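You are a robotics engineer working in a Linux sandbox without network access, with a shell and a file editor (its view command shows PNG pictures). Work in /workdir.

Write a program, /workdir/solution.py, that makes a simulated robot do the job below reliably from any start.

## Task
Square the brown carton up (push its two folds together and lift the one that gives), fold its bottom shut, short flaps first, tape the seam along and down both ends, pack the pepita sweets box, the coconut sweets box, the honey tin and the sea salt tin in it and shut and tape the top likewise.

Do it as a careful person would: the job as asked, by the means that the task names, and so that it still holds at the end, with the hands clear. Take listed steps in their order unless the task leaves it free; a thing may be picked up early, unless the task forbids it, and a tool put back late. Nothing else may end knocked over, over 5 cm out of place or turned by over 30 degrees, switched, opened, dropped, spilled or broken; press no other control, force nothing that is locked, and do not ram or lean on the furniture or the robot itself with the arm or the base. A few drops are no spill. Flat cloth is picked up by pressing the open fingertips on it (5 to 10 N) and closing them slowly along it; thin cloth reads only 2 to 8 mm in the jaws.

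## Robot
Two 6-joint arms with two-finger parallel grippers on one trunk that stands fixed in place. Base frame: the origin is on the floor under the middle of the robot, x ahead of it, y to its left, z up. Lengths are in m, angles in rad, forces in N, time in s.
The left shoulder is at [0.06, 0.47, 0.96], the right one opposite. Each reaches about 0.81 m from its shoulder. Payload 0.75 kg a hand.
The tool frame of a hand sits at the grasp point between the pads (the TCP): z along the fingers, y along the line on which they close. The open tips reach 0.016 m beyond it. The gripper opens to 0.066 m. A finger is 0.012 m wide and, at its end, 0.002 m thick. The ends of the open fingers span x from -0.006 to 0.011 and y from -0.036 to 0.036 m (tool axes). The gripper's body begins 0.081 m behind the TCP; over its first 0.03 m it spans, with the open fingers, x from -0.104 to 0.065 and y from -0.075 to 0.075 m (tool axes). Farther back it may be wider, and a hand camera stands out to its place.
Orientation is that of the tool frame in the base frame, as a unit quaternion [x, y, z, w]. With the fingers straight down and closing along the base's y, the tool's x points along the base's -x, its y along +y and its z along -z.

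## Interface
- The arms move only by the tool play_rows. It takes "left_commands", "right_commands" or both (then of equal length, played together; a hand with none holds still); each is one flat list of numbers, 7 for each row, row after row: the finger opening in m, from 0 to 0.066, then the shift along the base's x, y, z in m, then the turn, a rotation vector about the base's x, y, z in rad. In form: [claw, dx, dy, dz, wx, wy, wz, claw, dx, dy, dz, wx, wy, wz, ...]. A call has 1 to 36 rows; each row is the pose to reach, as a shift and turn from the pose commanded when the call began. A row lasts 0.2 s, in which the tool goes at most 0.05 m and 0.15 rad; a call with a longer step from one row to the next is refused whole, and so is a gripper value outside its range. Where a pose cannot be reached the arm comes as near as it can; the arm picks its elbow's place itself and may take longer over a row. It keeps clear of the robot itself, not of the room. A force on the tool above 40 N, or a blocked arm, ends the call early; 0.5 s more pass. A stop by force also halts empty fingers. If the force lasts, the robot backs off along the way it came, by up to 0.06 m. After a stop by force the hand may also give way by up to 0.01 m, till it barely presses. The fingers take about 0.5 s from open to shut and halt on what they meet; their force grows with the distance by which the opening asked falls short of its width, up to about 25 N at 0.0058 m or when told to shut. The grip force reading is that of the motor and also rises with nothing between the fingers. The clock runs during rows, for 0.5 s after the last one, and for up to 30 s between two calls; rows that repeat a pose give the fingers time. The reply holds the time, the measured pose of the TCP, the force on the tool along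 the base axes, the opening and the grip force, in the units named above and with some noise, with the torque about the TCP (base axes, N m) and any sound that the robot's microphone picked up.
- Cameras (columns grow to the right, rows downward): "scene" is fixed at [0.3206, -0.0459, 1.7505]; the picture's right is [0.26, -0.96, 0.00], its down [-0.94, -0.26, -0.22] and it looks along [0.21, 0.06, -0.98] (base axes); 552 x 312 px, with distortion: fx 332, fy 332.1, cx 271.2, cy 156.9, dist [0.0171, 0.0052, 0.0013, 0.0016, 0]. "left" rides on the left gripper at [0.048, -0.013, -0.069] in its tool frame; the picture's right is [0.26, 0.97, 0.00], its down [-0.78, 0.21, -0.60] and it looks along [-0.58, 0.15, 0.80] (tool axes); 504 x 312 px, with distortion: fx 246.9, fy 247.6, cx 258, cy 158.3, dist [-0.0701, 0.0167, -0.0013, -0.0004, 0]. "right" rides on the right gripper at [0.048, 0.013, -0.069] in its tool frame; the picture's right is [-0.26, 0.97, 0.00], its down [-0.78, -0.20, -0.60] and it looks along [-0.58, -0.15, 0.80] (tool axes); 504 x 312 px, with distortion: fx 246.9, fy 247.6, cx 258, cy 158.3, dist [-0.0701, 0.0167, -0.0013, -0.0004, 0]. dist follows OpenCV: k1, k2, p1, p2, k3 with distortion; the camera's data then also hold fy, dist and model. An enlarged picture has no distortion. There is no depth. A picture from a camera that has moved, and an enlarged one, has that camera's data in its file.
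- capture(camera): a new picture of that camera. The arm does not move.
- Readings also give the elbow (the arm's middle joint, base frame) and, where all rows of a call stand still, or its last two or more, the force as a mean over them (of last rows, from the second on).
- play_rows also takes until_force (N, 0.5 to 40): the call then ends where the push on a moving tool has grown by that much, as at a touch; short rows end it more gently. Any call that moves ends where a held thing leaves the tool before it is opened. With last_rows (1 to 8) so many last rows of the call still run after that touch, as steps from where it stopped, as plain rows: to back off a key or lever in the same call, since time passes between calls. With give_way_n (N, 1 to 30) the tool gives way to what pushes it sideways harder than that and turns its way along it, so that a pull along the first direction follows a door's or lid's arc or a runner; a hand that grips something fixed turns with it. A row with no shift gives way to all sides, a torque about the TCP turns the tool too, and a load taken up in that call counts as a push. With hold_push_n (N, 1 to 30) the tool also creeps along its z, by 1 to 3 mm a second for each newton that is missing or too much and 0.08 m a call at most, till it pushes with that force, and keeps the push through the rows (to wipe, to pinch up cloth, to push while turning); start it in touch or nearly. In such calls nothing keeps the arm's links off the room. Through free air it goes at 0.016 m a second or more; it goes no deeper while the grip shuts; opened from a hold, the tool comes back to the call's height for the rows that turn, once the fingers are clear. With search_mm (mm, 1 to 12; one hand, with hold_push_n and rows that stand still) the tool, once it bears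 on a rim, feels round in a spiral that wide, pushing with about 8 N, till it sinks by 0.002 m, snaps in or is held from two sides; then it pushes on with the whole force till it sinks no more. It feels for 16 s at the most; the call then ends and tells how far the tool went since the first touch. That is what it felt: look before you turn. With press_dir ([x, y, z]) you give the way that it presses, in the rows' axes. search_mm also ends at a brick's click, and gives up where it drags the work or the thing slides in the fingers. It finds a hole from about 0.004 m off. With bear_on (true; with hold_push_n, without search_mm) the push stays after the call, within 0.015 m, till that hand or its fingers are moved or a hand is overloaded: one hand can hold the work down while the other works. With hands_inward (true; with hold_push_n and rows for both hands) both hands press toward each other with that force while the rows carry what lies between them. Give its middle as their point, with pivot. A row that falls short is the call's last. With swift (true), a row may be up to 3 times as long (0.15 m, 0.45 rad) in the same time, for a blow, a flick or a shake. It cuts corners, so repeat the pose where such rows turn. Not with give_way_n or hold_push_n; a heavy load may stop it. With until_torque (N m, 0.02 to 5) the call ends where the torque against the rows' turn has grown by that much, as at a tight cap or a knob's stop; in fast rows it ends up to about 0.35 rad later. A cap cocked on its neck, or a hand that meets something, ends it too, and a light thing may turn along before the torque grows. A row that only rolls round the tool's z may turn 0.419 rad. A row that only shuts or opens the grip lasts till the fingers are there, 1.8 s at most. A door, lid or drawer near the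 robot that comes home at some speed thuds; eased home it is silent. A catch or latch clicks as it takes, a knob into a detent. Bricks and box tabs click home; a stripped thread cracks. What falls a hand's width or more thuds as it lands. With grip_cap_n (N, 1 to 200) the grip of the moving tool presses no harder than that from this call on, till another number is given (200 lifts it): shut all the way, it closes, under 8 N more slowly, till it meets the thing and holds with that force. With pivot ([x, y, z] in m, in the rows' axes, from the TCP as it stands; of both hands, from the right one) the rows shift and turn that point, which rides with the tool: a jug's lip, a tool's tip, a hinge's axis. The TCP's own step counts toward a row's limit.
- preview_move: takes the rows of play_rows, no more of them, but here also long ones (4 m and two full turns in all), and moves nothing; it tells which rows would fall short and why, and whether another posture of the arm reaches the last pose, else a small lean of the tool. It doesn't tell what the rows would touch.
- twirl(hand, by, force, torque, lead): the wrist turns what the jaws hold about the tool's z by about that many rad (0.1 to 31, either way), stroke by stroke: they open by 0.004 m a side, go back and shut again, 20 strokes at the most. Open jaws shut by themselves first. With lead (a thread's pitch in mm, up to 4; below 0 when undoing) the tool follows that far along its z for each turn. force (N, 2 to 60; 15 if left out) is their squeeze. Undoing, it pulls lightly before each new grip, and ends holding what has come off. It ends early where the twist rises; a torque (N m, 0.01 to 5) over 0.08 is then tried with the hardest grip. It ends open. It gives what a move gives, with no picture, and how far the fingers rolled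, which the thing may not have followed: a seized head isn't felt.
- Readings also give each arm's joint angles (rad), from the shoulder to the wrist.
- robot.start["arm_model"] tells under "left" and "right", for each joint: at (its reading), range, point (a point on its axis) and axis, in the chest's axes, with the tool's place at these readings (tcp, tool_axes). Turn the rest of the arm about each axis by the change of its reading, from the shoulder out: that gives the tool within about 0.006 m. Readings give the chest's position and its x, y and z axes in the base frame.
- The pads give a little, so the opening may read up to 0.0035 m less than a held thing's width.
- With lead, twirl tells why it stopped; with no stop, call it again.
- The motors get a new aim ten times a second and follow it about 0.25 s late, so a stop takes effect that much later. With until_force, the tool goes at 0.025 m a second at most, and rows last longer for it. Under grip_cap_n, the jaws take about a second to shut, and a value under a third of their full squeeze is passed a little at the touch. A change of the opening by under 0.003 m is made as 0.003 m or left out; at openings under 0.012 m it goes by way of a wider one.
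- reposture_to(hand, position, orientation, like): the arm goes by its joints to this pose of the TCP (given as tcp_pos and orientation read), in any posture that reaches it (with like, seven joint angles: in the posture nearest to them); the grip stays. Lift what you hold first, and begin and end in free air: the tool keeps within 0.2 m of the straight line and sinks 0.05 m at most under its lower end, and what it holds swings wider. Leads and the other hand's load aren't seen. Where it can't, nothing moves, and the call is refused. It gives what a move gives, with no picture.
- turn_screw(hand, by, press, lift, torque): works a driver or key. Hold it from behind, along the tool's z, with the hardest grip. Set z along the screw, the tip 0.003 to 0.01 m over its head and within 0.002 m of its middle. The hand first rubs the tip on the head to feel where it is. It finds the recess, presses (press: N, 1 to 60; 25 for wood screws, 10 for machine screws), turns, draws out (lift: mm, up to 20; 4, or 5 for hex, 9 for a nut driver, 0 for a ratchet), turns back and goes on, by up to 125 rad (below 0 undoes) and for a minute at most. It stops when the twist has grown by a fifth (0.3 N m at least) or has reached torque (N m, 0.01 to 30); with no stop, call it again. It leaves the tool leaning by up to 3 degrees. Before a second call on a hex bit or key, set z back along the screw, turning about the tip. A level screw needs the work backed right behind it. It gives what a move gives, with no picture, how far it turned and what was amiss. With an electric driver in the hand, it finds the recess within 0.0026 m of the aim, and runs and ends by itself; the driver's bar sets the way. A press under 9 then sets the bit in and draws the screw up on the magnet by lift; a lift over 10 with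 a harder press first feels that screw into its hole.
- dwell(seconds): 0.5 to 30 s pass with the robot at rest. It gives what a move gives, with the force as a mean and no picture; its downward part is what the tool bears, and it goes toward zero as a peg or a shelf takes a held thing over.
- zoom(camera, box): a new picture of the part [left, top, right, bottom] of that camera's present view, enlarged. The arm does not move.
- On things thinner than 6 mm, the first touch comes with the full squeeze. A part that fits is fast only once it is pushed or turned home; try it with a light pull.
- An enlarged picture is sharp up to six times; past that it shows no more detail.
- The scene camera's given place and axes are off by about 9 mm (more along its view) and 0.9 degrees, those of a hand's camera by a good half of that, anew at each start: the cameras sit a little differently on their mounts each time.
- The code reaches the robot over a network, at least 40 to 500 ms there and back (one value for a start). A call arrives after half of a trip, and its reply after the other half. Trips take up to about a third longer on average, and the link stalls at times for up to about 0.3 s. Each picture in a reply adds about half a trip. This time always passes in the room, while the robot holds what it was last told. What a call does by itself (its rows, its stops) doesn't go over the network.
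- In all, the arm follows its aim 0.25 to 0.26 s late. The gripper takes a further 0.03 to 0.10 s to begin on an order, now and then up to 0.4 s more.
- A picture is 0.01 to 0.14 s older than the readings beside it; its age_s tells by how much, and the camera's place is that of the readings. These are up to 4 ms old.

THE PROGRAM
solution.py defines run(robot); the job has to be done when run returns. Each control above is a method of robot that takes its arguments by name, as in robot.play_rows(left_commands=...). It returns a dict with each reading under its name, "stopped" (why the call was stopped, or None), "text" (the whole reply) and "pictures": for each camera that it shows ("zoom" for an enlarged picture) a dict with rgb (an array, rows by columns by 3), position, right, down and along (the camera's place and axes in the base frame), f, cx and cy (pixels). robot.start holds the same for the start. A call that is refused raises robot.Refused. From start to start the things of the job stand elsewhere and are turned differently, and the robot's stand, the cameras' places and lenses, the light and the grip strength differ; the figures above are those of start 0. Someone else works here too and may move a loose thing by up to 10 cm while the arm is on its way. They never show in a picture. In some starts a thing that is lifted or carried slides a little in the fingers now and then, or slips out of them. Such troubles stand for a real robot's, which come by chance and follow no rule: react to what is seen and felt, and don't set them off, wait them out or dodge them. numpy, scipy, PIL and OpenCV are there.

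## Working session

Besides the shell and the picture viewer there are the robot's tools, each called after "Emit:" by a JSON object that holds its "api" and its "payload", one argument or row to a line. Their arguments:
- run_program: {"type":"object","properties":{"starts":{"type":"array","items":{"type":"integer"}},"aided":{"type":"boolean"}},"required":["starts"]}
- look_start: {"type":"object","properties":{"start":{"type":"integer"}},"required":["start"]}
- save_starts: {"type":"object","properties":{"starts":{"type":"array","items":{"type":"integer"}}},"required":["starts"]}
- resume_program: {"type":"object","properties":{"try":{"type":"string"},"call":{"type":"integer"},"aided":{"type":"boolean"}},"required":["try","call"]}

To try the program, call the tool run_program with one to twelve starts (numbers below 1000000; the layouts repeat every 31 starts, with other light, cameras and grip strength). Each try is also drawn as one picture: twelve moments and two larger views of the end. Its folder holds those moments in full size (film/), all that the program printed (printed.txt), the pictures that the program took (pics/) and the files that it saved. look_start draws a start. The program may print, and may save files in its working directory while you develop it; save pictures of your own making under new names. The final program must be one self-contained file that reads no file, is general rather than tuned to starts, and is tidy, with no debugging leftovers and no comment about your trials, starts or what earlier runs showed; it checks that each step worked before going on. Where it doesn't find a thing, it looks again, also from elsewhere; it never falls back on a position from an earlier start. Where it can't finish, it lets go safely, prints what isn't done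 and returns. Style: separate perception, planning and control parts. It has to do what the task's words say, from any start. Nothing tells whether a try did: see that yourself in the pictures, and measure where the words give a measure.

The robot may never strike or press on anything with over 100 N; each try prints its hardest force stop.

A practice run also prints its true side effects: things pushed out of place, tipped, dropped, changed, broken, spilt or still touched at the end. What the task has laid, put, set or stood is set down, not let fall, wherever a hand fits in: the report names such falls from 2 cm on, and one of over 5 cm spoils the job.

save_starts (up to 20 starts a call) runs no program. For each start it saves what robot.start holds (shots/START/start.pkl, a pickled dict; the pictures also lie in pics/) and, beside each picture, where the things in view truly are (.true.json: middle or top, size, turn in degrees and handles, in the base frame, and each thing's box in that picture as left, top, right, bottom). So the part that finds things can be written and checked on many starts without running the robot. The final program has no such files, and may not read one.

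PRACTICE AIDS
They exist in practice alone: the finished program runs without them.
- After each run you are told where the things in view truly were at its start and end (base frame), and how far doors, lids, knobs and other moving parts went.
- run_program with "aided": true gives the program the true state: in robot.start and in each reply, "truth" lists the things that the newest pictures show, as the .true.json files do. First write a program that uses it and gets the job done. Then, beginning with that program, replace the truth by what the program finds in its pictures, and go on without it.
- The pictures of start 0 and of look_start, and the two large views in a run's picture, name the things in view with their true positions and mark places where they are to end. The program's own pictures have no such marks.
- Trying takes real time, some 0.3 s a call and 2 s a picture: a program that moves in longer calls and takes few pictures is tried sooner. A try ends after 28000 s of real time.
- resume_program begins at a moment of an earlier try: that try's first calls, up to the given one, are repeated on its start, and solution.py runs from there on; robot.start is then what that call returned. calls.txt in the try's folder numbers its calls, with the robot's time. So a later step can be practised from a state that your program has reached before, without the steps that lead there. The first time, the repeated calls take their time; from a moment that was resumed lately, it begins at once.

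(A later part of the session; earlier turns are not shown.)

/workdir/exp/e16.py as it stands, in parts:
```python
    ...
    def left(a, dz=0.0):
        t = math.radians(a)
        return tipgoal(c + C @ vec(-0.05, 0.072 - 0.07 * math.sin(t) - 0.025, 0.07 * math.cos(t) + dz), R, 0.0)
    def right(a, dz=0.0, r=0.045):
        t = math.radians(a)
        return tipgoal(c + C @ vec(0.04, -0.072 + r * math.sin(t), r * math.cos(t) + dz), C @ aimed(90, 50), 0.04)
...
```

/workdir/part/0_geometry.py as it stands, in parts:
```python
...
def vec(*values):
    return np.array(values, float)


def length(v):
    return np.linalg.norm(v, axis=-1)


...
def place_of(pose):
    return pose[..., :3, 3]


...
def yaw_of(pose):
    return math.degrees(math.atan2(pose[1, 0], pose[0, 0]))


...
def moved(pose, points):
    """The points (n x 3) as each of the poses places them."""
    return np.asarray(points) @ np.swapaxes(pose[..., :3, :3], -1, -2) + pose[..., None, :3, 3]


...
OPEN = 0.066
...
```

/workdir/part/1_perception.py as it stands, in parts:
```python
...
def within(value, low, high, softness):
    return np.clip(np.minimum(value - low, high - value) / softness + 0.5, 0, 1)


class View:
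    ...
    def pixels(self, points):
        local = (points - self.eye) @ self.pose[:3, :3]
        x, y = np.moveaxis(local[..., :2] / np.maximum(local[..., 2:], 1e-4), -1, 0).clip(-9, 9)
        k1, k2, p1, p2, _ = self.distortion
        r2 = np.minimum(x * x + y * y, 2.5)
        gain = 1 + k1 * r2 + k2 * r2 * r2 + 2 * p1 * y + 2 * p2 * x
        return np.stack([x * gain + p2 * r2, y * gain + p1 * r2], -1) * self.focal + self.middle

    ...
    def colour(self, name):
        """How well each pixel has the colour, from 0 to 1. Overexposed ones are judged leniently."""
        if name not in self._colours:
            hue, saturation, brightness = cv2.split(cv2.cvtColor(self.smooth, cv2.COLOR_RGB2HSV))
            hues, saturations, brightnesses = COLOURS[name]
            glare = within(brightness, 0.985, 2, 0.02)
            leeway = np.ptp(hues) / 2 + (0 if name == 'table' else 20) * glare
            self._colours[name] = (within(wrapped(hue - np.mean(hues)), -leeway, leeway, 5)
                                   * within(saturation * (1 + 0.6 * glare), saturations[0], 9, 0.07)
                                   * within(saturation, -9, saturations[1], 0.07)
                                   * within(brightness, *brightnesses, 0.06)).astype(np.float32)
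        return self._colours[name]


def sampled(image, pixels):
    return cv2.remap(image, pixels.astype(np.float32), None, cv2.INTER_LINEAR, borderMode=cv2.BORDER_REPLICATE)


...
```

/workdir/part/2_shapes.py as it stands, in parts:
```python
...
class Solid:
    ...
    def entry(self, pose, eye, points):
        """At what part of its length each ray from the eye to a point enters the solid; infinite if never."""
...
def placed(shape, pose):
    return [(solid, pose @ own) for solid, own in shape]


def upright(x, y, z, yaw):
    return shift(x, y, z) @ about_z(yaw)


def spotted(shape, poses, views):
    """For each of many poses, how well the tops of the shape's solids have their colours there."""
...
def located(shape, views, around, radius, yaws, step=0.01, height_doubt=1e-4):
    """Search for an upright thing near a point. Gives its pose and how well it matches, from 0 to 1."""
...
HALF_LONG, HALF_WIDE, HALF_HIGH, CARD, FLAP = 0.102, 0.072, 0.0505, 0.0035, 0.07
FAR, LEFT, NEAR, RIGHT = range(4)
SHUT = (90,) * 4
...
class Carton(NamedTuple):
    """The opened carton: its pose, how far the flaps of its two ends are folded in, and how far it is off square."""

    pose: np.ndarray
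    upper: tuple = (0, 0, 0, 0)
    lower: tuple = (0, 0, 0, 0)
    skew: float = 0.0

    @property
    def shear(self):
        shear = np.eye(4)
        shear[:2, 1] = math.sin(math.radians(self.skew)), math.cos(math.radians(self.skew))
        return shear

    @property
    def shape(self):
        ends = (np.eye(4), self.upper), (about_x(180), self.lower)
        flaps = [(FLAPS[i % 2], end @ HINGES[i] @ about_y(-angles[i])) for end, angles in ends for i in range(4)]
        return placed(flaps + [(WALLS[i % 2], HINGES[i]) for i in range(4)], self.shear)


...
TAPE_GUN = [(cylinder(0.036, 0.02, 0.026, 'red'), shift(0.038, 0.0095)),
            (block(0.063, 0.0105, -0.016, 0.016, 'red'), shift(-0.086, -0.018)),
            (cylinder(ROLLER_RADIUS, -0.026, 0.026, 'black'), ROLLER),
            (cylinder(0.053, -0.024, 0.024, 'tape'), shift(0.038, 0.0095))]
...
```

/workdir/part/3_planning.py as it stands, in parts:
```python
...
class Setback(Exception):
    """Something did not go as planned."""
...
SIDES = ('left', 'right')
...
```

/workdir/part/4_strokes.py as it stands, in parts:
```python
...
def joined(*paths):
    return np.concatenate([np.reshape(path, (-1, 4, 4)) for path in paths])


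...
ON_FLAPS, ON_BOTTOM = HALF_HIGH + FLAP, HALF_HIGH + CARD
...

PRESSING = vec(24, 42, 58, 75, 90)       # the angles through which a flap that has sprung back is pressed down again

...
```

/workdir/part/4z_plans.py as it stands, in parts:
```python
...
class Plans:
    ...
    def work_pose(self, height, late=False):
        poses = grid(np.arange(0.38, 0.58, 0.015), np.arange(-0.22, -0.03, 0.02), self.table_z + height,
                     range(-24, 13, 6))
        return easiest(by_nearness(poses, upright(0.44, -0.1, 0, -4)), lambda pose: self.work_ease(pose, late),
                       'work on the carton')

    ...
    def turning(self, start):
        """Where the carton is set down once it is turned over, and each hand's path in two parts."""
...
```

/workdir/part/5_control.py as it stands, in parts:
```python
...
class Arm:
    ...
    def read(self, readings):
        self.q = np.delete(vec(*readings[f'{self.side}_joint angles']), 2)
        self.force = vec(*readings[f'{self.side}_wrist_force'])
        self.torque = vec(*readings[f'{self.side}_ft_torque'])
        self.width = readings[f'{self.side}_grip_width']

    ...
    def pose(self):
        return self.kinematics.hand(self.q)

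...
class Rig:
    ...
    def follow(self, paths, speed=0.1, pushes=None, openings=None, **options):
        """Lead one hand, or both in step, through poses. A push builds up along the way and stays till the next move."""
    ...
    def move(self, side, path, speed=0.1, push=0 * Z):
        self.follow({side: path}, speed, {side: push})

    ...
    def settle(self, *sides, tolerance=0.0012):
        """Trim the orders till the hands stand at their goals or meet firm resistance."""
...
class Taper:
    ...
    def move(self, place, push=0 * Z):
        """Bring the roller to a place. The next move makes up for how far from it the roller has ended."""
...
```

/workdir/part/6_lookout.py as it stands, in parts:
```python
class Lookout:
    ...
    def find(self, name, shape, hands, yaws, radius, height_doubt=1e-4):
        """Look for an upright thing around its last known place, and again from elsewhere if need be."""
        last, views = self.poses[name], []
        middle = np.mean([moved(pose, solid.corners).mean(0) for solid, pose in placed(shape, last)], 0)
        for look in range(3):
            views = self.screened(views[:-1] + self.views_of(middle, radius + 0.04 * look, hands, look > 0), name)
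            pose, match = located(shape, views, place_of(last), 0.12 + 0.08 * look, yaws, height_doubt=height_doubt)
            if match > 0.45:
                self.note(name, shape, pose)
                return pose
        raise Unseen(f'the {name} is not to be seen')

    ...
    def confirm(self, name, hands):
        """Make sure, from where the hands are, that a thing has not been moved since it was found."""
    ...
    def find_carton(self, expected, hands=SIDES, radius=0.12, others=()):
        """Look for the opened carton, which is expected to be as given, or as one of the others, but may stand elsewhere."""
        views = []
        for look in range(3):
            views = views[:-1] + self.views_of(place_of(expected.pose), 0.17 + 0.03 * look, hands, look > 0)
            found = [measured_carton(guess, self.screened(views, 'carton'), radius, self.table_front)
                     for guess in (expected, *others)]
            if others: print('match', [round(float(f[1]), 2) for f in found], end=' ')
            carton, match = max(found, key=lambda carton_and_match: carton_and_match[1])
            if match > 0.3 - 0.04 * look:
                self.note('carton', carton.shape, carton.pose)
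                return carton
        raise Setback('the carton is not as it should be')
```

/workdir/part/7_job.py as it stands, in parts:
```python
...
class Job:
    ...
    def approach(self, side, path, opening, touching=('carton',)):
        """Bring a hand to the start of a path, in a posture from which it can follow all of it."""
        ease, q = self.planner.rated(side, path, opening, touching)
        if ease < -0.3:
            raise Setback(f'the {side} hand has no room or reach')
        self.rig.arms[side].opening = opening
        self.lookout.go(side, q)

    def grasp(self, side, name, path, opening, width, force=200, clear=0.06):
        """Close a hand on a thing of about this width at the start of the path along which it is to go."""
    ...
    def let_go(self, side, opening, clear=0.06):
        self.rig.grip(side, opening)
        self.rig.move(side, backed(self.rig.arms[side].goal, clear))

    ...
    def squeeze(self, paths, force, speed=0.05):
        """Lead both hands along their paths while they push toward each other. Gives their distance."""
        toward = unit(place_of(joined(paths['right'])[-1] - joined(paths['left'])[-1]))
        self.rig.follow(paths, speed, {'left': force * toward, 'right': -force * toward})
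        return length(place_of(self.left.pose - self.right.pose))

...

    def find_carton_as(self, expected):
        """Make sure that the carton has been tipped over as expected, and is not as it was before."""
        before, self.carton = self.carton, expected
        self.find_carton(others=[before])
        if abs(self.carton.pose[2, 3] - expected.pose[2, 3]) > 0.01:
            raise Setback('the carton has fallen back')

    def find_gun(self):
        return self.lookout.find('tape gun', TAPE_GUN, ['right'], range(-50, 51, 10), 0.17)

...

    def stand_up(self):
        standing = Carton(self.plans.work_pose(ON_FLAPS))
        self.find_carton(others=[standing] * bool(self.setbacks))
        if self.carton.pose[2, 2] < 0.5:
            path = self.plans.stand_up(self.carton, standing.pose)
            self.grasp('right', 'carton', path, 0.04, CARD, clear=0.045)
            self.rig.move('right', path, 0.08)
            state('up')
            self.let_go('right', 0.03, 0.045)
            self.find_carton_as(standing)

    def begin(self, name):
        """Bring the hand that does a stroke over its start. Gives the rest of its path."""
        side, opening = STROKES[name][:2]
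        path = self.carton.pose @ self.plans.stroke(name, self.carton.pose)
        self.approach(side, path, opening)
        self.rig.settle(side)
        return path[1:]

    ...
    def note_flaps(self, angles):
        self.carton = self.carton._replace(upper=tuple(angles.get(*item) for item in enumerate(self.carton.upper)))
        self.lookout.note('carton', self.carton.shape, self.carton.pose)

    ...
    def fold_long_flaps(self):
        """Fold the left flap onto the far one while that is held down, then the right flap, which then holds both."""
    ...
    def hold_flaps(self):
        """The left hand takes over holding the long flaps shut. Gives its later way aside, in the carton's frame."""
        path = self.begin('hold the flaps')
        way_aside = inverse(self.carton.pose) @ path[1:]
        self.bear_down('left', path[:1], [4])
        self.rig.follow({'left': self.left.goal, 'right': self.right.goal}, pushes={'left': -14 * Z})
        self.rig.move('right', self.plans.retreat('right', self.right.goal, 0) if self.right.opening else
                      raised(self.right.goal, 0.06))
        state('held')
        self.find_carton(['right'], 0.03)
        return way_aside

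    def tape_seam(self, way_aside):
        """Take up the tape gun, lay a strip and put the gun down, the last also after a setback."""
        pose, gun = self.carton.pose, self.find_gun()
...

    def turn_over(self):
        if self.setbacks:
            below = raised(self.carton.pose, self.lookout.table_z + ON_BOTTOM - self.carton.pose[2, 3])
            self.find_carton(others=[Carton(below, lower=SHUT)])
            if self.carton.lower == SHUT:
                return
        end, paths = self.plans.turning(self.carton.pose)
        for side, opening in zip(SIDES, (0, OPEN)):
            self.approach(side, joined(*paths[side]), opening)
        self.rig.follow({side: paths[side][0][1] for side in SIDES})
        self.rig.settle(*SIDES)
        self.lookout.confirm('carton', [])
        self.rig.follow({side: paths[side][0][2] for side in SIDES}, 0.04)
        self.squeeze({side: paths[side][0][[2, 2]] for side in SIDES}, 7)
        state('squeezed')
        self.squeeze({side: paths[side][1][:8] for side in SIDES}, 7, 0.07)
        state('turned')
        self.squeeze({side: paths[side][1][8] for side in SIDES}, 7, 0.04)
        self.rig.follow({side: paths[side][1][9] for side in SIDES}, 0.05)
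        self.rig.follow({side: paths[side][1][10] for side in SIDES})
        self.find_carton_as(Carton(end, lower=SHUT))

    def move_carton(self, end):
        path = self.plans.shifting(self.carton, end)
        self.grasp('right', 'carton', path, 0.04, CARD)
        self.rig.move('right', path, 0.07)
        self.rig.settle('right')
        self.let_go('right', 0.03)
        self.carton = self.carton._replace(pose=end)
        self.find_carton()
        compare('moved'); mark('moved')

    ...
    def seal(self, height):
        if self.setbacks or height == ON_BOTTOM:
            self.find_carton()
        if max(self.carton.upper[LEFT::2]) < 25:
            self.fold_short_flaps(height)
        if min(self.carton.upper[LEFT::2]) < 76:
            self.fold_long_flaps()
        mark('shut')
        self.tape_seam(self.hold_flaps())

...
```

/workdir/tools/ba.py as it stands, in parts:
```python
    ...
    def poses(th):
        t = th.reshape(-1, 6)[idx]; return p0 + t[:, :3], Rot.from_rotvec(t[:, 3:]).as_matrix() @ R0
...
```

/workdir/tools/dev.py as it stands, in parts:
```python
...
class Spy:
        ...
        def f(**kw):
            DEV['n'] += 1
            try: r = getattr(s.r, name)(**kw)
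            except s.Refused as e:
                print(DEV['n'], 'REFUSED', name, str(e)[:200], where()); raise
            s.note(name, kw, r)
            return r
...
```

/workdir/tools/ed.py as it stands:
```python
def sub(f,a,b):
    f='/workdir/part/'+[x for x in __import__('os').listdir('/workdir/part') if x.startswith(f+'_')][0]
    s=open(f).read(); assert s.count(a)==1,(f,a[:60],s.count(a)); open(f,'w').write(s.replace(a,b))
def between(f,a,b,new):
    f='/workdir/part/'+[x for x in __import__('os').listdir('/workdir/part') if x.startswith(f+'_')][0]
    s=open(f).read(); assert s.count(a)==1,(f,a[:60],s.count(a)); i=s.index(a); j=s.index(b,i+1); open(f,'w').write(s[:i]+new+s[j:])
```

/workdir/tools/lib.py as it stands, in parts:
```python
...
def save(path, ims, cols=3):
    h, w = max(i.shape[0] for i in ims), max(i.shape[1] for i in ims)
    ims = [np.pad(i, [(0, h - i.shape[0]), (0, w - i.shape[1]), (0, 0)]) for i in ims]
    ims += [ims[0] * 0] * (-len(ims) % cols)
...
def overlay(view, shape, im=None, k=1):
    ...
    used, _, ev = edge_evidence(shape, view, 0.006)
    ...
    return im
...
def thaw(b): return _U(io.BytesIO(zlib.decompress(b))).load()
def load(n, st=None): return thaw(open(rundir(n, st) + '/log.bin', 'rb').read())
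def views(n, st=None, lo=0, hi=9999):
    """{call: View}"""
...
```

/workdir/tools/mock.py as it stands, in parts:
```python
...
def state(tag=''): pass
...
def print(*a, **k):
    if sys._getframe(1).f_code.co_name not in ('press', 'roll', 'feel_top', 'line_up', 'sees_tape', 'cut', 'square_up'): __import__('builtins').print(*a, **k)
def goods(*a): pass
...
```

```bash
cd /workdir; cat > /tmp/e.py <<'E'
exec(open('/workdir/tools/ed.py').read())
between('7', "    def find_carton_as(self", "    def find_gun(", "")
between('7', "    def stand_up(self):", "    def begin(", """    def stand_up(self):
        standing = Carton(self.plans.work_pose(ON_FLAPS))
        self.find_carton(others=[standing] * bool(self.setbacks))
        if not self.carton.stands:
            lying, path = self.carton, self.plans.stand_up(self.carton, standing.pose)
            self.grasp('right', 'carton', path, 0.04, CARD, clear=0.045)
            self.rig.move('right', path, 0.08)
            state('up')
            self.let_go('right', 0.03, 0.045)
            self.carton = standing
            self.find_carton(others=[lying])
        if not self.carton.stands:
            raise Setback('the carton has fallen back')

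""")
sub('2', """    @property
    def shear(self):""", """    @property
    def stands(self):
        return self.pose[2, 2] > 0.9

    @property
    def shear(self):""")
between('7', "    def turn_over(self):", "    def move_carton(", """    def turn_over(self):
        if self.setbacks:
            self.find_carton()
        if self.carton.lower == SHUT:
            return
        end, paths = self.plans.turning(self.carton.pose)
        for side, opening in zip(SIDES, (0, OPEN)):
            self.approach(side, joined(*paths[side]), opening)
        self.rig.follow({side: paths[side][0][1] for side in SIDES})
        self.rig.settle(*SIDES)
        self.lookout.confirm('carton', [])
        self.rig.follow({side: paths[side][0][2] for side in SIDES}, 0.04)
        span = self.squeeze({side: paths[side][0][[2, 2]] for side in SIDES}, 7)
        state('squeezed %.4f' % span)
        if self.squeeze({side: paths[side][1][:8] for side in SIDES}, 7, 0.07) < span - 0.015:
            raise Setback('the carton has slipped from between the hands')
        state('turned %.4f' % length(place_of(self.left.pose - self.right.pose)))
        self.carton = Carton(end, lower=SHUT)
        self.squeeze({side: paths[side][1][8] for side in SIDES}, 7, 0.04)
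        self.rig.follow({side: paths[side][1][9] for side in SIDES}, 0.05)
        self.rig.follow({side: paths[side][1][10] for side in SIDES})
        self.find_carton()

""")
sub('6', """            if others: print('match', [round(float(f[1]), 2) for f in found], end=' ')
            carton, match = max(found, key=lambda carton_and_match: carton_and_match[1])
""", """            print('m' + '/'.join('%.0f' % (100 * f[1]) for f in found), end=' ')
            carton, match = max(found, key=lambda one: one[1] * (1.3 if one is found[0] else 1))
""")
E
python3 /tmp/e.py; sed -i "s/'square_up'): __import/'square_up', 'find_carton'): __import/" tools/mock.py; tools/mk; (tools/dry 4 6 & tools/dry 8 10; wait) 2>&1 | cut -c1-200
```

```text
-- 8 fmssccnstmmppppmccnspThe carton is packed and taped shut.
calls 696 t 1237
-- 10 fmssccnstmmppppmccnspThe carton is packed and taped shut.
calls 692 t 1238
-- 4 fmssccnstmmppppmccnmspThe carton is packed and taped shut.
calls 696 t 1237
-- 6 fmssccnstmmppppmccnspThe carton is packed and taped shut.
calls 696 t 1233
```

Emit:
{"api": "run_program", "payload": {
  "starts": [4,6,8,10],
  "aided": true
}}

```text
start 4: the program ran to its end; ended at 1530 s after 981 calls; force stops 0; side effects: none; picture: runs/082_start4/film.png
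truly, at the start (base frame, m): brown carton middle [0.328, -0.237, 0.732], turned -68.0 degrees; pepita sweets box middle [0.47, 0.039, 0.753], turned -172.0 degrees; brown carton inside top [0.286, -0.253, 0.803], turned -68.0 degrees; coconut sweets box middle [0.347, 0.111, 0.758], turned -164.0 degrees; honey tin middle [0.45, 0.133, 0.759], turned -168.0 degrees; sea salt tin middle [0.368, 0.017, 0.759], turned -168.0 degrees; brown carton back wall middle [0.379, -0.367, 0.741], turned to 178.0 degrees (shut 90.0, open 0.0); brown carton back bottom flap middle [0.299, -0.399, 0.741], turned to 0.0 degrees (shut 90.0, open 0.0); brown carton front bottom flap middle [0.247, -0.269, 0.732], turned to 0.0 degrees (shut 90.0, open 0.0); brown carton left wall middle [0.316, -0.209, 0.738], turned to 2.0 degrees (shut 90.0, open 0.0); brown carton left bottom flap middle [0.24, -0.239, 0.738], turned to 0.0 degrees (shut 90.0, open 0.0); parts board middle [0.411, 0.076, 0.734], turned -168.0 degrees; brown carton back top flap middle [0.459, -0.335, 0.741], turned to 0.0 degrees (shut 90.0, open 0.0); brown carton front top flap middle [0.408, -0.205, 0.732], turned to 0.0 degrees (shut 90.0, open 0.0); brown carton left top flap middle [0.393, -0.178, 0.738], turned to 0.0 degrees (shut 90.0, open 0.0); red tape gun middle [0.34, -0.626, 0.759], turned 1.0 degrees
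truly, at the end (base frame, m): brown carton middle [0.43, -0.049, 0.782], turned 11.0 degrees; red tape gun middle [0.34, -0.627, 0.759], turned 0.0 degrees; brown carton back top flap middle [0.457, -0.153, 0.833], turned to 90.2 degrees (shut 90.0, open 0.0); brown carton left top flap middle [0.382, -0.13, 0.829], turned to 89.9 degrees (shut 90.0, open 0.0); brown carton back wall middle [0.464, -0.188, 0.782], turned to 92.8 degrees (shut 90.0, open 0.0); brown carton left wall middle [0.347, -0.138, 0.782], turned to 87.2 degrees (shut 90.0, open 0.0)
truly, parts that move: brown carton back wall turns from 90 (shut) to 0 (open) degrees: 178 at the start, 45 to 178 on the way, 92.8 at the end; brown carton back bottom flap turns from 90 (shut) to 0 (open) degrees: 0 at the start, -0.6 to 90.4 on the way, 90 at the end; brown carton front bottom flap turns from 90 (shut) to 0 (open) degrees: 0 at the start, -0.7 to 90.5 on the way, 90 at the end; brown carton left wall turns from 90 (shut) to 0 (open) degrees: 2 at the start, 2 to 135 on the way, 87.2 at the end; brown carton left bottom flap turns from 90 (shut) to 0 (open) degrees: 0 at the start, 0 to 97.1 on the way, 89.7 at the end; brown carton back top flap turns from 90 (shut) to 0 (open) degrees: 0 at the start, -3.1 to 90.3 on the way, 90.2 at the end; brown carton front top flap turns from 90 (shut) to 0 (open) degrees: 0 at the start, 0 to 90.3 on the way, 89.9 at the end; brown carton left top flap turns from 90 (shut) to 0 (open) degrees: 0 at the start, 0 to 150 on the way, 89.9 at the end
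The carton is packed and taped shut.

start 6: the program ran to its end; ended at 1387 s after 949 calls; force stops 0; side effects: none; picture: runs/082_start6/film.png
truly, at the start (base frame, m): brown carton middle [0.44, -0.16, 0.732], turned -90.0 degrees; pepita sweets box middle [0.578, 0.224, 0.753], turned -99.0 degrees; brown carton inside top [0.395, -0.16, 0.803], turned -90.0 degrees; coconut sweets box middle [0.473, 0.127, 0.758], turned -91.0 degrees; honey tin middle [0.483, 0.232, 0.759], turned -95.0 degrees; sea salt tin middle [0.569, 0.119, 0.759], turned -95.0 degrees; parts board middle [0.526, 0.178, 0.734], turned -95.0 degrees; brown carton left bottom flap middle [0.358, -0.13, 0.738], turned to 0.0 degrees (shut 90.0, open 0.0); brown carton front bottom flap middle [0.354, -0.16, 0.732], turned to 0.0 degrees (shut 90.0, open 0.0); brown carton left wall middle [0.44, -0.13, 0.738], turned to 2.0 degrees (shut 90.0, open 0.0); brown carton back bottom flap middle [0.354, -0.3, 0.741], turned to 0.0 degrees (shut 90.0, open 0.0); brown carton back wall middle [0.44, -0.3, 0.741], turned to 178.0 degrees (shut 90.0, open 0.0); brown carton left top flap middle [0.522, -0.13, 0.738], turned to 0.0 degrees (shut 90.0, open 0.0); brown carton front top flap middle [0.526, -0.16, 0.732], turned to 0.0 degrees (shut 90.0, open 0.0); brown carton back top flap middle [0.526, -0.3, 0.741], turned to 0.0 degrees (shut 90.0, open 0.0); carton leaflet middle [0.77, -0.13, 0.863], turned -90.0 degrees
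truly, at the end (base frame, m): brown carton middle [0.494, -0.03, 0.782], turned -11.0 degrees; red tape gun middle [0.478, -0.544, 0.759], turned 0.0 degrees; brown carton back top flap middle [0.476, -0.137, 0.833], turned to 90.2 degrees (shut 90.0, open 0.0)
truly, parts that move: brown carton left bottom flap turns from 90 (shut) to 0 (open) degrees: 0 at the start, -0.2 to 96.4 on the way, 89.7 at the end; brown carton front bottom flap turns from 90 (shut) to 0 (open) degrees: 0 at the start, 0 to 90.3 on the way, 90 at the end; brown carton left wall turns from 90 (shut) to 0 (open) degrees: 2 at the start, 2 to 135 on the way, 88.4 at the end; brown carton back bottom flap turns from 90 (shut) to 0 (open) degrees: 0 at the start, 0 to 90.4 on the way, 90 at the end; brown carton back wall turns from 90 (shut) to 0 (open) degrees: 178 at the start, 45 to 178 on the way, 91.6 at the end; brown carton left top flap turns from 90 (shut) to 0 (open) degrees: 0 at the start, 0 to 142.4 on the way, 89.9 at the end; brown carton front top flap turns from 90 (shut) to 0 (open) degrees: 0 at the start, -0.2 to 90.3 on the way, 89.4 at the end; brown carton back top flap turns from 90 (shut) to 0 (open) degrees: 0 at the start, -4 to 90.3 on the way, 90.2 at the end
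The carton is packed and taped shut.

start 8: the program ran to its end; ended at 1409 s after 1002 calls; force stops 0; side effects: none; picture: runs/082_start8/film.png
truly, at the start (base frame, m): brown carton middle [0.44, -0.21, 0.732], turned -90.0 degrees; pepita sweets box middle [0.508, 0.177, 0.753], turned -106.0 degrees; brown carton inside top [0.395, -0.21, 0.803], turned -90.0 degrees; coconut sweets box middle [0.391, 0.096, 0.758], turned -98.0 degrees; honey tin middle [0.414, 0.198, 0.759], turned -102.0 degrees; sea salt tin middle [0.485, 0.075, 0.759], turned -102.0 degrees; brown carton back wall middle [0.44, -0.35, 0.741], turned to 178.0 degrees (shut 90.0, open 0.0); brown carton back top flap middle [0.526, -0.35, 0.741], turned to 0.0 degrees (shut 90.0, open 0.0); brown carton back bottom flap middle [0.354, -0.35, 0.741], turned to 0.0 degrees (shut 90.0, open 0.0); parts board middle [0.45, 0.139, 0.734], turned -102.0 degrees; brown carton left wall middle [0.44, -0.18, 0.738], turned to 2.0 degrees (shut 90.0, open 0.0); brown carton front top flap middle [0.526, -0.21, 0.732], turned to 0.0 degrees (shut 90.0, open 0.0); brown carton front bottom flap middle [0.354, -0.21, 0.732], turned to 0.0 degrees (shut 90.0, open 0.0); brown carton left top flap middle [0.522, -0.18, 0.738], turned to 0.0 degrees (shut 90.0, open 0.0); brown carton left bottom flap middle [0.358, -0.18, 0.738], turned to 0.0 degrees (shut 90.0, open 0.0); red tape gun middle [0.48, -0.59, 0.759], turned 0.0 degrees
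truly, at the end (base frame, m): brown carton middle [0.493, -0.032, 0.782], turned -11.0 degrees; red tape gun middle [0.479, -0.59, 0.759], turned -1.0 degrees; brown carton back top flap middle [0.479, -0.139, 0.833], turned to 90.2 degrees (shut 90.0, open 0.0)
truly, parts that move: brown carton back wall turns from 90 (shut) to 0 (open) degrees: 178 at the start, 45 to 178 on the way, 92.7 at the end; brown carton back top flap turns from 90 (shut) to 0 (open) degrees: 0 at the start, -6.5 to 90.4 on the way, 90.2 at the end; brown carton back bottom flap turns from 90 (shut) to 0 (open) degrees: 0 at the start, 0 to 90.4 on the way, 90 at the end; brown carton left wall turns from 90 (shut) to 0 (open) degrees: 2 at the start, 2 to 135 on the way, 87.3 at the end; brown carton front top flap turns from 90 (shut) to 0 (open) degrees: 0 at the start, -0.6 to 90.3 on the way, 89.6 at the end; brown carton front bottom flap turns from 90 (shut) to 0 (open) degrees: 0 at the start, 0 to 90.3 on the way, 90 at the end; brown carton left top flap turns from 90 (shut) to 0 (open) degrees: 0 at the start, 0 to 148.3 on the way, 89.9 at the end; brown carton left bottom flap turns from 90 (shut) to 0 (open) degrees: 0 at the start, -0.2 to 96.1 on the way, 89.7 at the end
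The carton is packed and taped shut.

start 10: the program ran to its end; ended at 1481 s after 1073 calls; force stops 0; side effects: none; picture: runs/082_start10/film.png
truly, at the start (base frame, m): brown carton middle [0.468, -0.113, 0.732], turned -84.0 degrees; pepita sweets box middle [0.472, 0.192, 0.753], turned 86.0 degrees; brown carton inside top [0.424, -0.118, 0.803], turned -84.0 degrees; coconut sweets box middle [0.569, 0.297, 0.758], turned 94.0 degrees; honey tin middle [0.568, 0.192, 0.759], turned 90.0 degrees; sea salt tin middle [0.473, 0.297, 0.759], turned 90.0 degrees; parts board middle [0.52, 0.242, 0.734], turned 90.0 degrees; brown carton left bottom flap middle [0.383, -0.092, 0.738], turned to 0.0 degrees (shut 90.0, open 0.0); brown carton front bottom flap middle [0.383, -0.123, 0.732], turned to 0.0 degrees (shut 90.0, open 0.0); brown carton left wall middle [0.465, -0.083, 0.738], turned to 2.0 degrees (shut 90.0, open 0.0); brown carton back bottom flap middle [0.398, -0.262, 0.741], turned to 0.0 degrees (shut 90.0, open 0.0); brown carton back wall middle [0.484, -0.252, 0.741], turned to 178.0 degrees (shut 90.0, open 0.0); brown carton left top flap middle [0.547, -0.074, 0.738], turned to 0.0 degrees (shut 90.0, open 0.0); brown carton front top flap middle [0.554, -0.104, 0.732], turned to 0.0 degrees (shut 90.0, open 0.0); brown carton back top flap middle [0.57, -0.243, 0.741], turned to 0.0 degrees (shut 90.0, open 0.0)
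truly, at the end (base frame, m): brown carton middle [0.488, -0.001, 0.782], turned -19.0 degrees; coconut sweets box middle [0.48, -0.051, 0.755], turned 71.0 degrees; brown carton back top flap middle [0.455, -0.112, 0.855], turned to 52.3 degrees (shut 90.0, open 0.0)
truly, parts that move: brown carton left bottom flap turns from 90 (shut) to 0 (open) degrees: 0 at the start, -0.1 to 95.4 on the way, 89.7 at the end; brown carton front bottom flap turns from 90 (shut) to 0 (open) degrees: 0 at the start, -1.9 to 90.3 on the way, 90 at the end; brown carton left wall turns from 90 (shut) to 0 (open) degrees: 2 at the start, 2 to 135 on the way, 88.2 at the end; brown carton back bottom flap turns from 90 (shut) to 0 (open) degrees: 0 at the start, -0.1 to 90.4 on the way, 90 at the end; brown carton back wall turns from 90 (shut) to 0 (open) degrees: 178 at the start, 45 to 178 on the way, 91.8 at the end; brown carton left top flap turns from 90 (shut) to 0 (open) degrees: 0 at the start, 0 to 147.6 on the way, 88.3 at the end; brown carton front top flap turns from 90 (shut) to 0 (open) degrees: 0 at the start, -0.5 to 90.4 on the way, 53.2 at the end; brown carton back top flap turns from 90 (shut) to 0 (open) degrees: 0 at the start, -5.4 to 90.3 on the way, 52.3 at the end
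Not done: shut and tape its top; put the tape gun
```

```bash
cd /workdir
sed -n '/pack the pep/,$p' runs/082_start10/out.txt | cut -c1-260; for s in 4 6 8; do echo == $s; grep -E 'sw|SETB|confirm' runs/082_start$s/out.txt | grep -v 'nip_near_flap.*grip' | cut -c1-300; done; grep -oh ' m[0-9/]* ' runs/082*/out.txt | tr -d '\n'
```

```text
711 t980 pack the pep carton [ 0.465 -0.3    0.785] yaw 13.9 sk -1 fl [ 1 -3  0  1] | true [ 0.447 -0.227  0.782] 13.0 LW=88
m36 m37 743 t1021 moved carton [ 0.483 -0.099  0.785] yaw -6.6 sk -2 fl [ 0 -1  0  1] | true [ 0.49  -0.025  0.782] -7.0 LW=88
m38 767 t1051 creased carton [ 0.481 -0.099  0.785] yaw -6.6 sk -2 fl [44 -1  1  1] | true [ 0.489 -0.025  0.782] -7.0 LW=88 RTF=44
m39 791 t1076 creased carton [ 0.479 -0.097  0.785] yaw -7.6 sk -2 fl [44 -1 44  2] | true [ 0.487 -0.022  0.782] -8.0 LTF=42 LW=88 RTF=44
803 nipped 0.0186 LTF=148 LW=88 RTF=43 [ 0 -2  0] [-1  2  2] [2 0 0] [-5  5 -1]
m39 812 t1108 nipped carton [ 0.476 -0.095  0.785] yaw -8.7 sk -2 fl [44  0 91  1] | true [ 0.485 -0.021  0.782] -8.0 LTF=88 LW=88 RTF=43
846 locked FTF=89 LW=88 RTF=94 [-1  2  5] [1 1 2] [0 1 2] [ 1  0 -2]
863 held FTF=87 LW=88 [ 2 -3 12] [-1  0  5] [ 0  0 -1] [-1  2 -2]
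m45 879 SETBACK the tape gun is not to be seen attempt:1950>seal:2328>tape_seam:2210>find_gun:2019>find
Setback: the tape gun is not to be seen
m31 899 locked KTF=52 LW=88 [-4  4  6] [1 1 0] [0 0 0] [-2 -2  0]
918 held FTF=87 LW=88 [ 1  0 15] [-1 -1  5] [ 0  1 -1] [-2  2 -4]
m40 934 SETBACK the tape gun is not to be seen attempt:1950>seal:2328>tape_seam:2210>find_gun:2019>find
Setback: the tape gun is not to be seen
m31 953 locked KTF=52 LW=88 [-3  4  6] [2 2 1] [1 1 1] [-1  0  0]
970 held FTF=86 LW=88 [-1 -1 13] [-1 -2  4] [ 2  1 -1] [1 2 1]
m45 986 SETBACK the tape gun is not to be seen attempt:1950>seal:2328>tape_seam:2210>find_gun:2019>find
Setback: the tape gun is not to be seen
m33 1004 held KTF=52 LTF=93 LW=88 [-1 -3 15] [-2  0 -2] [0 0 0] [ 1  1 -2]
m38 1012 SETBACK no room or reach to take up the tape gun attempt:1950>seal:2328>tape_seam:2211>hoisting_spot>easiest
Setback: no room or reach to take up the tape gun
m33 1030 locked KTF=52 LW=88 [-2  3  5] [2 2 0] [ 1 -1  0] [ 1 -3  1]
1049 held FTF=87 LW=88 [ 0  2 15] [2 0 5] [ 0  0 -2] [ 1  2 -2]
m40 1065 SETBACK the tape gun is not to be seen attempt:1950>seal:2328>tape_seam:2210>find_gun:2019>find
Setback: the tape gun is not to be seen
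Not done: shut and tape its top; put the tape gun back
calls 1073 t 1480.5
== 4
m40 slide 0 10 [sw1.9 -1 [ 3 -3 -1]] [sw1.6 -0 [ 4 -2  0]] 4.7/11 4.9/12r 5.3/13r | [sw4.7 0 [0 0 0]] 8.7/2r 8.3/2rr 8.4/2r | 8.5/2 8.5/2r 8.5/2r 9.1/3r | [sw3.9 -1 [0 0 1]] 5.1/-4r 5.5/-5r | 5.5/-5 5.6/-13S off 
m44 slide 0 5 [sw1.0 -1 [ 3 -1  1]] [sw1.0 -0 [ 0 -1  1]] 5.2/9r 4.9/10Sr 5.6/11r | [sw4.3 -0 [0 0 0]] 8.6/1r 8.7/5r 8.4/5r | 8.2/6 8.3/6r 8.5/6r 9.4/6r | [sw4.4 0 [2 0 0]] 5.4/-9r 5.4/-9r | 5.2/-10Sr 4.7/-12S off 
== 6
m40 slide 0 -6 [sw3.5 -0 [-2  0  2]] [sw3.4 -1 [ 0 -1  2]] 5.0/3 6.1/4r 6.4/5r | [sw4.3 -0 [1 1 3]] 9.1/2r 8.4/4rr 8.7/4r | 9.5/4 8.2/4r 8.4/4r 8.4/4r | [sw5.8 0 [0 0 1]] 5.5/-2r 5.9/-4rr | 6.1/-5 5.2/-5S off 
m43 slide 0 -7 [sw2.7 -0 [0 0 1]] [sw3.9 -0 [ 2 -1  2]] 5.3/2r 6.1/3r 6.7/4r | [sw5.2 -0 [1 1 3]] 8.5/2r 8.8/3rr 8.5/3r | 9.4/4 8.2/4r 8.7/5r 8.7/5r | [sw5.4 2 [ 3 -2  2]] 5.2/-3r 5.7/-6r | 4.7/-6r 5.1/-7SrS off 
== 8
m41 slide 0 8 [sw3.8 -1 [ 1 -3  1]] [sw3.5 -1 [ 2 -2  2]] 4.5/15 3.0/16r 3.2/16r | [sw5.0 -1 [0 0 5]] 8.5/4r 9.1/7r 9.5/7r | 8.5/7 8.7/7r 8.7/7r 9.0/8r | [sw2.4 -1 [2 1 6]] 4.6/-9 5.3/-10 [sw5.4 -7 [ 4 -1  4]] [sw5.4 -2 [ 1 -2  4]] [sw5.6 -3 [ 4 -2  4]] 5.4/-7 5.8/-8rr | 5.7/-9 4.9/-16S off 
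m43 slide 0 8 [sw3.6 -1 [ 1 -3  1]] [sw3.0 -2 [ 3 -2  1]] 4.7/14r 4.7/16SrSrr 3.2/16rr | [sw6.6 -1 [ 3 -1  4]] 8.5/4r 8.6/5r 9.0/6r | 8.5/7 9.6/8r 8.3/8r 9.7/9r | [sw6.4 -1 [5 1 4]] 4.8/-11r 5.0/-11r | 5.9/-12Sr 4.7/-16S off 
 m37  m37  m36  m35 
```

```bash
cd /workdir; cat > /tmp/a.py <<'E'
exec(open('/workdir/tools/lib.py').read())
log, marks = load(82, 10); last=None
for e in log:
    for t in e.get('truth', []):
        if t['name']=='red tape gun':
            c=np.r_[t['centre'],t['yaw']]
            if last is None or (length((c-last)[:2])>.01 and abs(c[2]-.759)<.003): print(e['n'], c, '>'.join(x.split(':')[0] for x in e['where'].split('>'))); last=c
for n in sorted(marks)[-4:]: j=thaw(marks[n])[0]; print(n, place_of(j.lookout.poses['tape gun']), place_of(j.gun_home), list(j.lookout.shapes))
V=views(82,10,868,879); print(list(V))
j=thaw(marks[max(m for m in marks if m<868)])[0]
save('/tmp/v.png',[cv2.resize(overlay(v, placed(TAPE_GUN, j.lookout.poses['tape gun'])),(504,300)) for v in V.values()][-6:],3)
E
python3 /tmp/a.py
```

```text
47 [ 0.584 -0.508  0.759  5.   ] attempt>look_around>survey>hand_view>go>travel
97 [ 0.584 -0.617  0.759  6.   ] attempt>make_room>slide_gun>move
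306 [  0.503  -0.559   0.759 -30.   ] attempt>seal>tape_seam>move
388 [  0.513  -0.566   0.761 -31.   ] attempt>seal>tape_seam>put_gun_down>bear_gun>move
389 [ 0.596 -0.613  0.761  6.   ] attempt>seal>tape_seam>put_gun_down>move
963 [ 0.5799 -0.6182  0.7603] [ 0.5816 -0.5123  0.7602] ['carton', 'board', 'tape gun']
997 [ 0.5799 -0.6182  0.7603] [ 0.5816 -0.5123  0.7602] ['carton', 'board', 'tape gun']
1042 [ 0.5952 -0.6187  0.7603] [ 0.5816 -0.5123  0.7602] ['carton', 'board', 'tape gun']
1073 [ 0.5952 -0.6187  0.7603] [ 0.5816 -0.5123  0.7602] ['carton', 'board', 'tape gun']
[870, 871, 874, 875, 878, 879]
```

View /tmp/v.png

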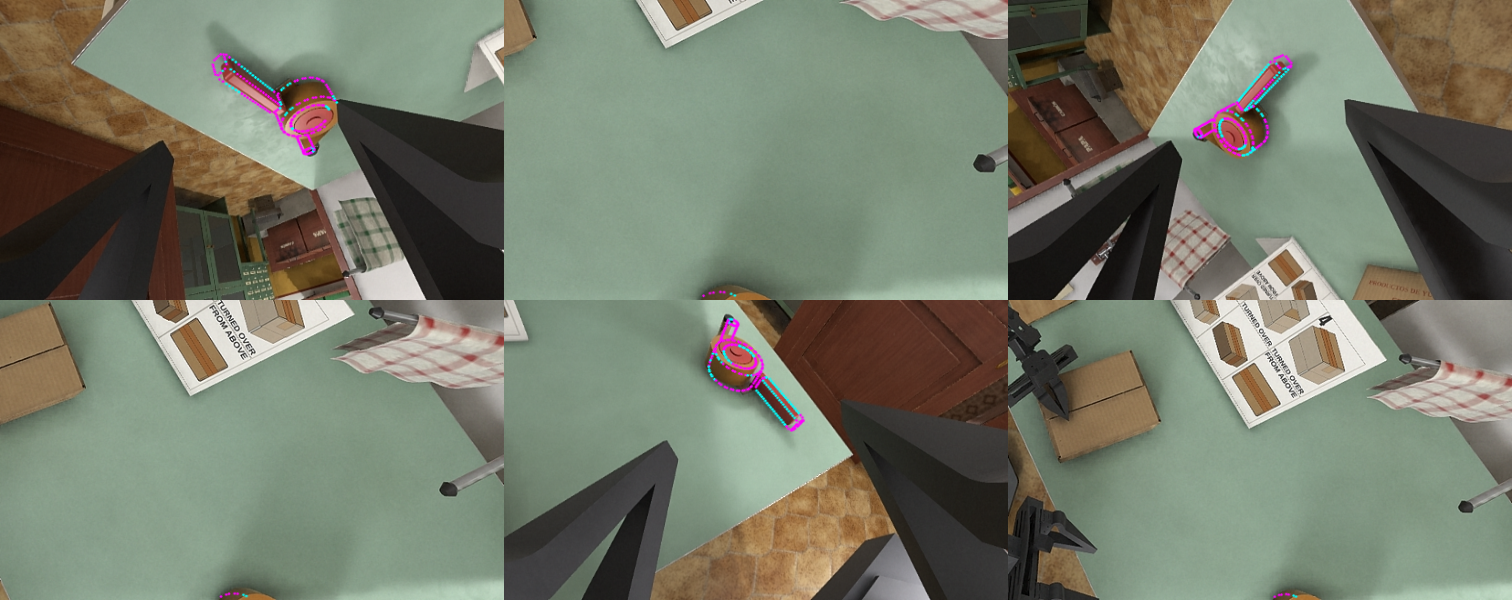

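```bash
cd /workdir; cat > /tmp/a.py <<'E'
exec(open('/workdir/tools/lib.py').read())
log, marks = load(82, 10)
V=views(82,10,868,1070); j=thaw(marks[max(m for m in marks if m<868)])[0]
G=upright(.596,-.613,.7603,6)
for n,v in V.items():
    if 'find_gun' not in v.entry['where'] or v.camera=='scene': continue
    v._colours={}
    pose,m=located(TAPE_GUN,[v],place_of(j.lookout.poses['tape gun']),.12,range(-50,51,10))
    hsv=cv2.cvtColor(v.smooth,cv2.COLOR_RGB2HSV)
    print(n,place_of(pose)[:2],round(yaw_of(pose)),'%.2f'%m,'sp %.2f'%spotted(TAPE_GUN,pose[None],[v])[0],*[np.median(sampled(hsv,v.pixels(moved(pose@p,s.top))[None])[0],0).round(2) for s,p in TAPE_GUN])
E
python3 /tmp/a.py
```

```text
870 [ 0.5946 -0.617 ] 6 0.24 sp 0.22 [3.23 0.53 0.75] [3.44 0.35 0.75] [48.93  0.08  0.27] [14.77  0.49  0.75]
874 [ 0.594  -0.6162] 6 0.45 sp 0.46 [3.33 0.61 0.67] [3.14 0.45 0.7 ] [67.07  0.09  0.23] [15.65  0.6   0.68]
878 [ 0.5947 -0.6167] 6 0.42 sp 0.43 [3.55 0.58 0.73] [3.94 0.64 0.71] [76.03  0.06  0.24] [15.18  0.55  0.74]
925 [ 0.5932 -0.6161] 6 0.24 sp 0.23 [2.97 0.29 0.8 ] [4.01 0.52 0.62] [60.12  0.06  0.24] [13.84  0.28  0.82]
929 [ 0.5941 -0.6172] 6 0.47 sp 0.48 [3.9  0.61 0.68] [3.93 0.66 0.65] [88.35  0.07  0.24] [15.15  0.6   0.69]
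933 [ 0.595  -0.6168] 6 0.49 sp 0.53 [3.54 0.6  0.63] [3.64 0.66 0.61] [75.93  0.05  0.21] [15.78  0.58  0.64]
977 [ 0.5939 -0.6162] 6 0.30 sp 0.30 [3.12 0.35 0.78] [3.67 0.58 0.63] [50.85  0.04  0.24] [7.8  0.33 0.77]
981 [ 0.5946 -0.6183] 6 0.49 sp 0.52 [3.95 0.61 0.64] [4.11 0.68 0.61] [113.05   0.06   0.22] [15.41  0.6   0.65]
985 [ 0.4924 -0.6069] 3 0.15 sp 0.26 [22.69  0.73  0.29] [27.22  0.37  0.39] [29.01  0.32  0.71] [30.66  0.66  0.32]
1011 [ 0.595  -0.6192] 6 0.51 sp 0.51 [3.55 0.69 0.62] [5.13 0.68 0.59] [89.29  0.06  0.21] [15.45  0.68  0.63]
1056 [ 0.5839 -0.5923] 1 0.15 sp 0.25 [3.3  0.37 0.8 ] [86.69  0.12  0.68] [29.94  0.53  0.23] [3.88 0.38 0.78]
1060 [ 0.4827 -0.7385] -22 0.15 sp 0.32 [31.08  0.58  0.44] [124.83   0.13   0.64] [29.64  0.45  0.14] [32.77  0.59  0.44]
1064 [ 0.594  -0.6169] 6 0.25 sp 0.23 [3.35 0.35 0.77] [3.51 0.53 0.68] [27.8   0.49  0.09] [14.17  0.33  0.78]
```

```bash
cd /workdir; cat > /tmp/e.py <<'E'
exec(open('/workdir/tools/ed.py').read())
sub('1', '''Overexposed ones are judged leniently."""''', '''Glare and sheen make colours paler."""''')
sub('1', """            leeway = np.ptp""", """            sheen = within(brightness, 0.68, 2, 0.15) * (name == 'red')
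            leeway = np.ptp""")
sub('1', "saturation * (1 + 0.6 * glare)", "saturation * (1 + 0.6 * np.maximum(glare, sheen))")
sub('6', "            if match > 0.45:\n", "            print('f%.0f' % (100 * match), end=' ')\n            if match > 0.45 - 0.07 * look:\n")
sub('7', """        if self.setbacks or height == ON_BOTTOM:
            self.find_carton()
""", """        if self.setbacks or height == ON_BOTTOM:
            held = self.carton
            self.note_flaps({flap: min(held.upper[flap], SPRUNG) for flap in (LEFT, RIGHT)})
            self.find_carton(others=[held] * (held.upper != self.carton.upper))
""")
sub('7', """        if min(self.carton.upper[LEFT::2]) < 76:
            self.fold_long_flaps()
""", """        self.fold_long_flaps()
""")
sub('7', """        self.find_carton(['right'], 0.03)
        return way_aside
""", """        self.find_carton(['right'], 0.03)
        if min(self.carton.upper[LEFT::2]) < 68:
            raise Setback('a long flap has sprung open')
        return way_aside
""")
sub('4', "PRESSING = vec(", "SPRUNG = 53                # so far a creased long flap stays folded when nothing holds it\nPRESSING = vec(")
E
python3 /tmp/e.py; python3 /tmp/a.py | cut -c1-50; grep -n -B1 -A1 "slide" runs/082_start8/out.txt | cut -c1-60; python3 - <<'E'
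exec(open('/workdir/tools/lib.py').read())
log,marks=load(82,8); print([(e['n'],e['tags']) for e in log if 'hoisted' in e.get('tags',[])])
import re
for d in sorted(glob.glob('/workdir/runs/0[78]*/log.bin'))[-14:]:
    try: log,marks=thaw(open(d,'rb').read())
    except Exception: continue
    print(d[14:25],[np.round(thaw(marks[e['n']])[0].carton.upper).astype(int).tolist()[1::2] for e in log if 'hoisted' in e.get('tags',[])])
E
```

```text
870 [ 0.5943 -0.6162] 6 0.37 sp 0.39 [3.22 0.53 0.
874 [ 0.5939 -0.6161] 6 0.50 sp 0.53 [3.35 0.61 0.
878 [ 0.5948 -0.6167] 6 0.44 sp 0.46 [3.55 0.58 0.
925 [ 0.593 -0.616] 6 0.35 sp 0.38 [2.96 0.29 0.8 
929 [ 0.5941 -0.6172] 6 0.47 sp 0.48 [3.9  0.61 0.
933 [ 0.595  -0.6168] 6 0.49 sp 0.53 [3.54 0.6  0.
977 [ 0.5944 -0.6161] 6 0.40 sp 0.44 [3.14 0.36 0.
981 [ 0.5946 -0.6183] 6 0.49 sp 0.52 [3.95 0.61 0.
985 [ 0.5901 -0.6157] 6 0.40 sp 0.44 [3.67 0.34 0.
1011 [ 0.595  -0.6192] 6 0.51 sp 0.51 [3.55 0.69 0
1056 [ 0.5898 -0.6141] 6 0.26 sp 0.29 [3.77 0.33 0
1060 [ 0.5914 -0.616 ] 6 0.39 sp 0.44 [3.96 0.35 0
1064 [ 0.5952 -0.6182] 5 0.40 sp 0.41 [3.09 0.36 0
12-289 held FBF=87 LW=87 [ 0  1 15] [-1 -2  6] [ 0  0 -1] [-
13:m41 slide 0 8 [sw3.8 -1 [ 1 -3  1]] [sw3.5 -1 [ 2 -2  2]]
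14-m35 bare 0 422 t613 shut and tap carton [ 0.437 -0.097  0
--
42-865 held FTF=87 LW=87 [-1 -1 14] [1 0 4] [ 0  0 -1] [-3  
43:m43 slide 0 8 [sw3.6 -1 [ 1 -3  1]] [sw3.0 -2 [ 3 -2  1]]
44-m36 bare 0 979 t1377 shut and tap carton [ 0.482 -0.103  
[(311, ['hoisted']), (883, ['hoisted'])]
078_start1/ [[88, 90], [78, 73], [79, 89], [77, 85]]
078_start14 [[88, 90], [88, 92], [77, 88]]
078_start18 [[88, 89], [88, 90], [78, 89], [78, 90], [82, 79]]
078_start3/ [[88, 89], [89, 90], [91, 91]]
079_start1/ [[87, 90]]
079_start14 [[87, 90], [90, 90]]
079_start18 [[88, 89], [89, 90]]
079_start9/ [[88, 90], [90, 88]]
080_start1/ []
081_start1/ [[87, 89]]
082_start10 [[89, 88]]
082_start4/ [[87, 89], [89, 89]]
082_start6/ [[88, 90], [89, 90]]
082_start8/ [[91, 89], [92, 89]]
```

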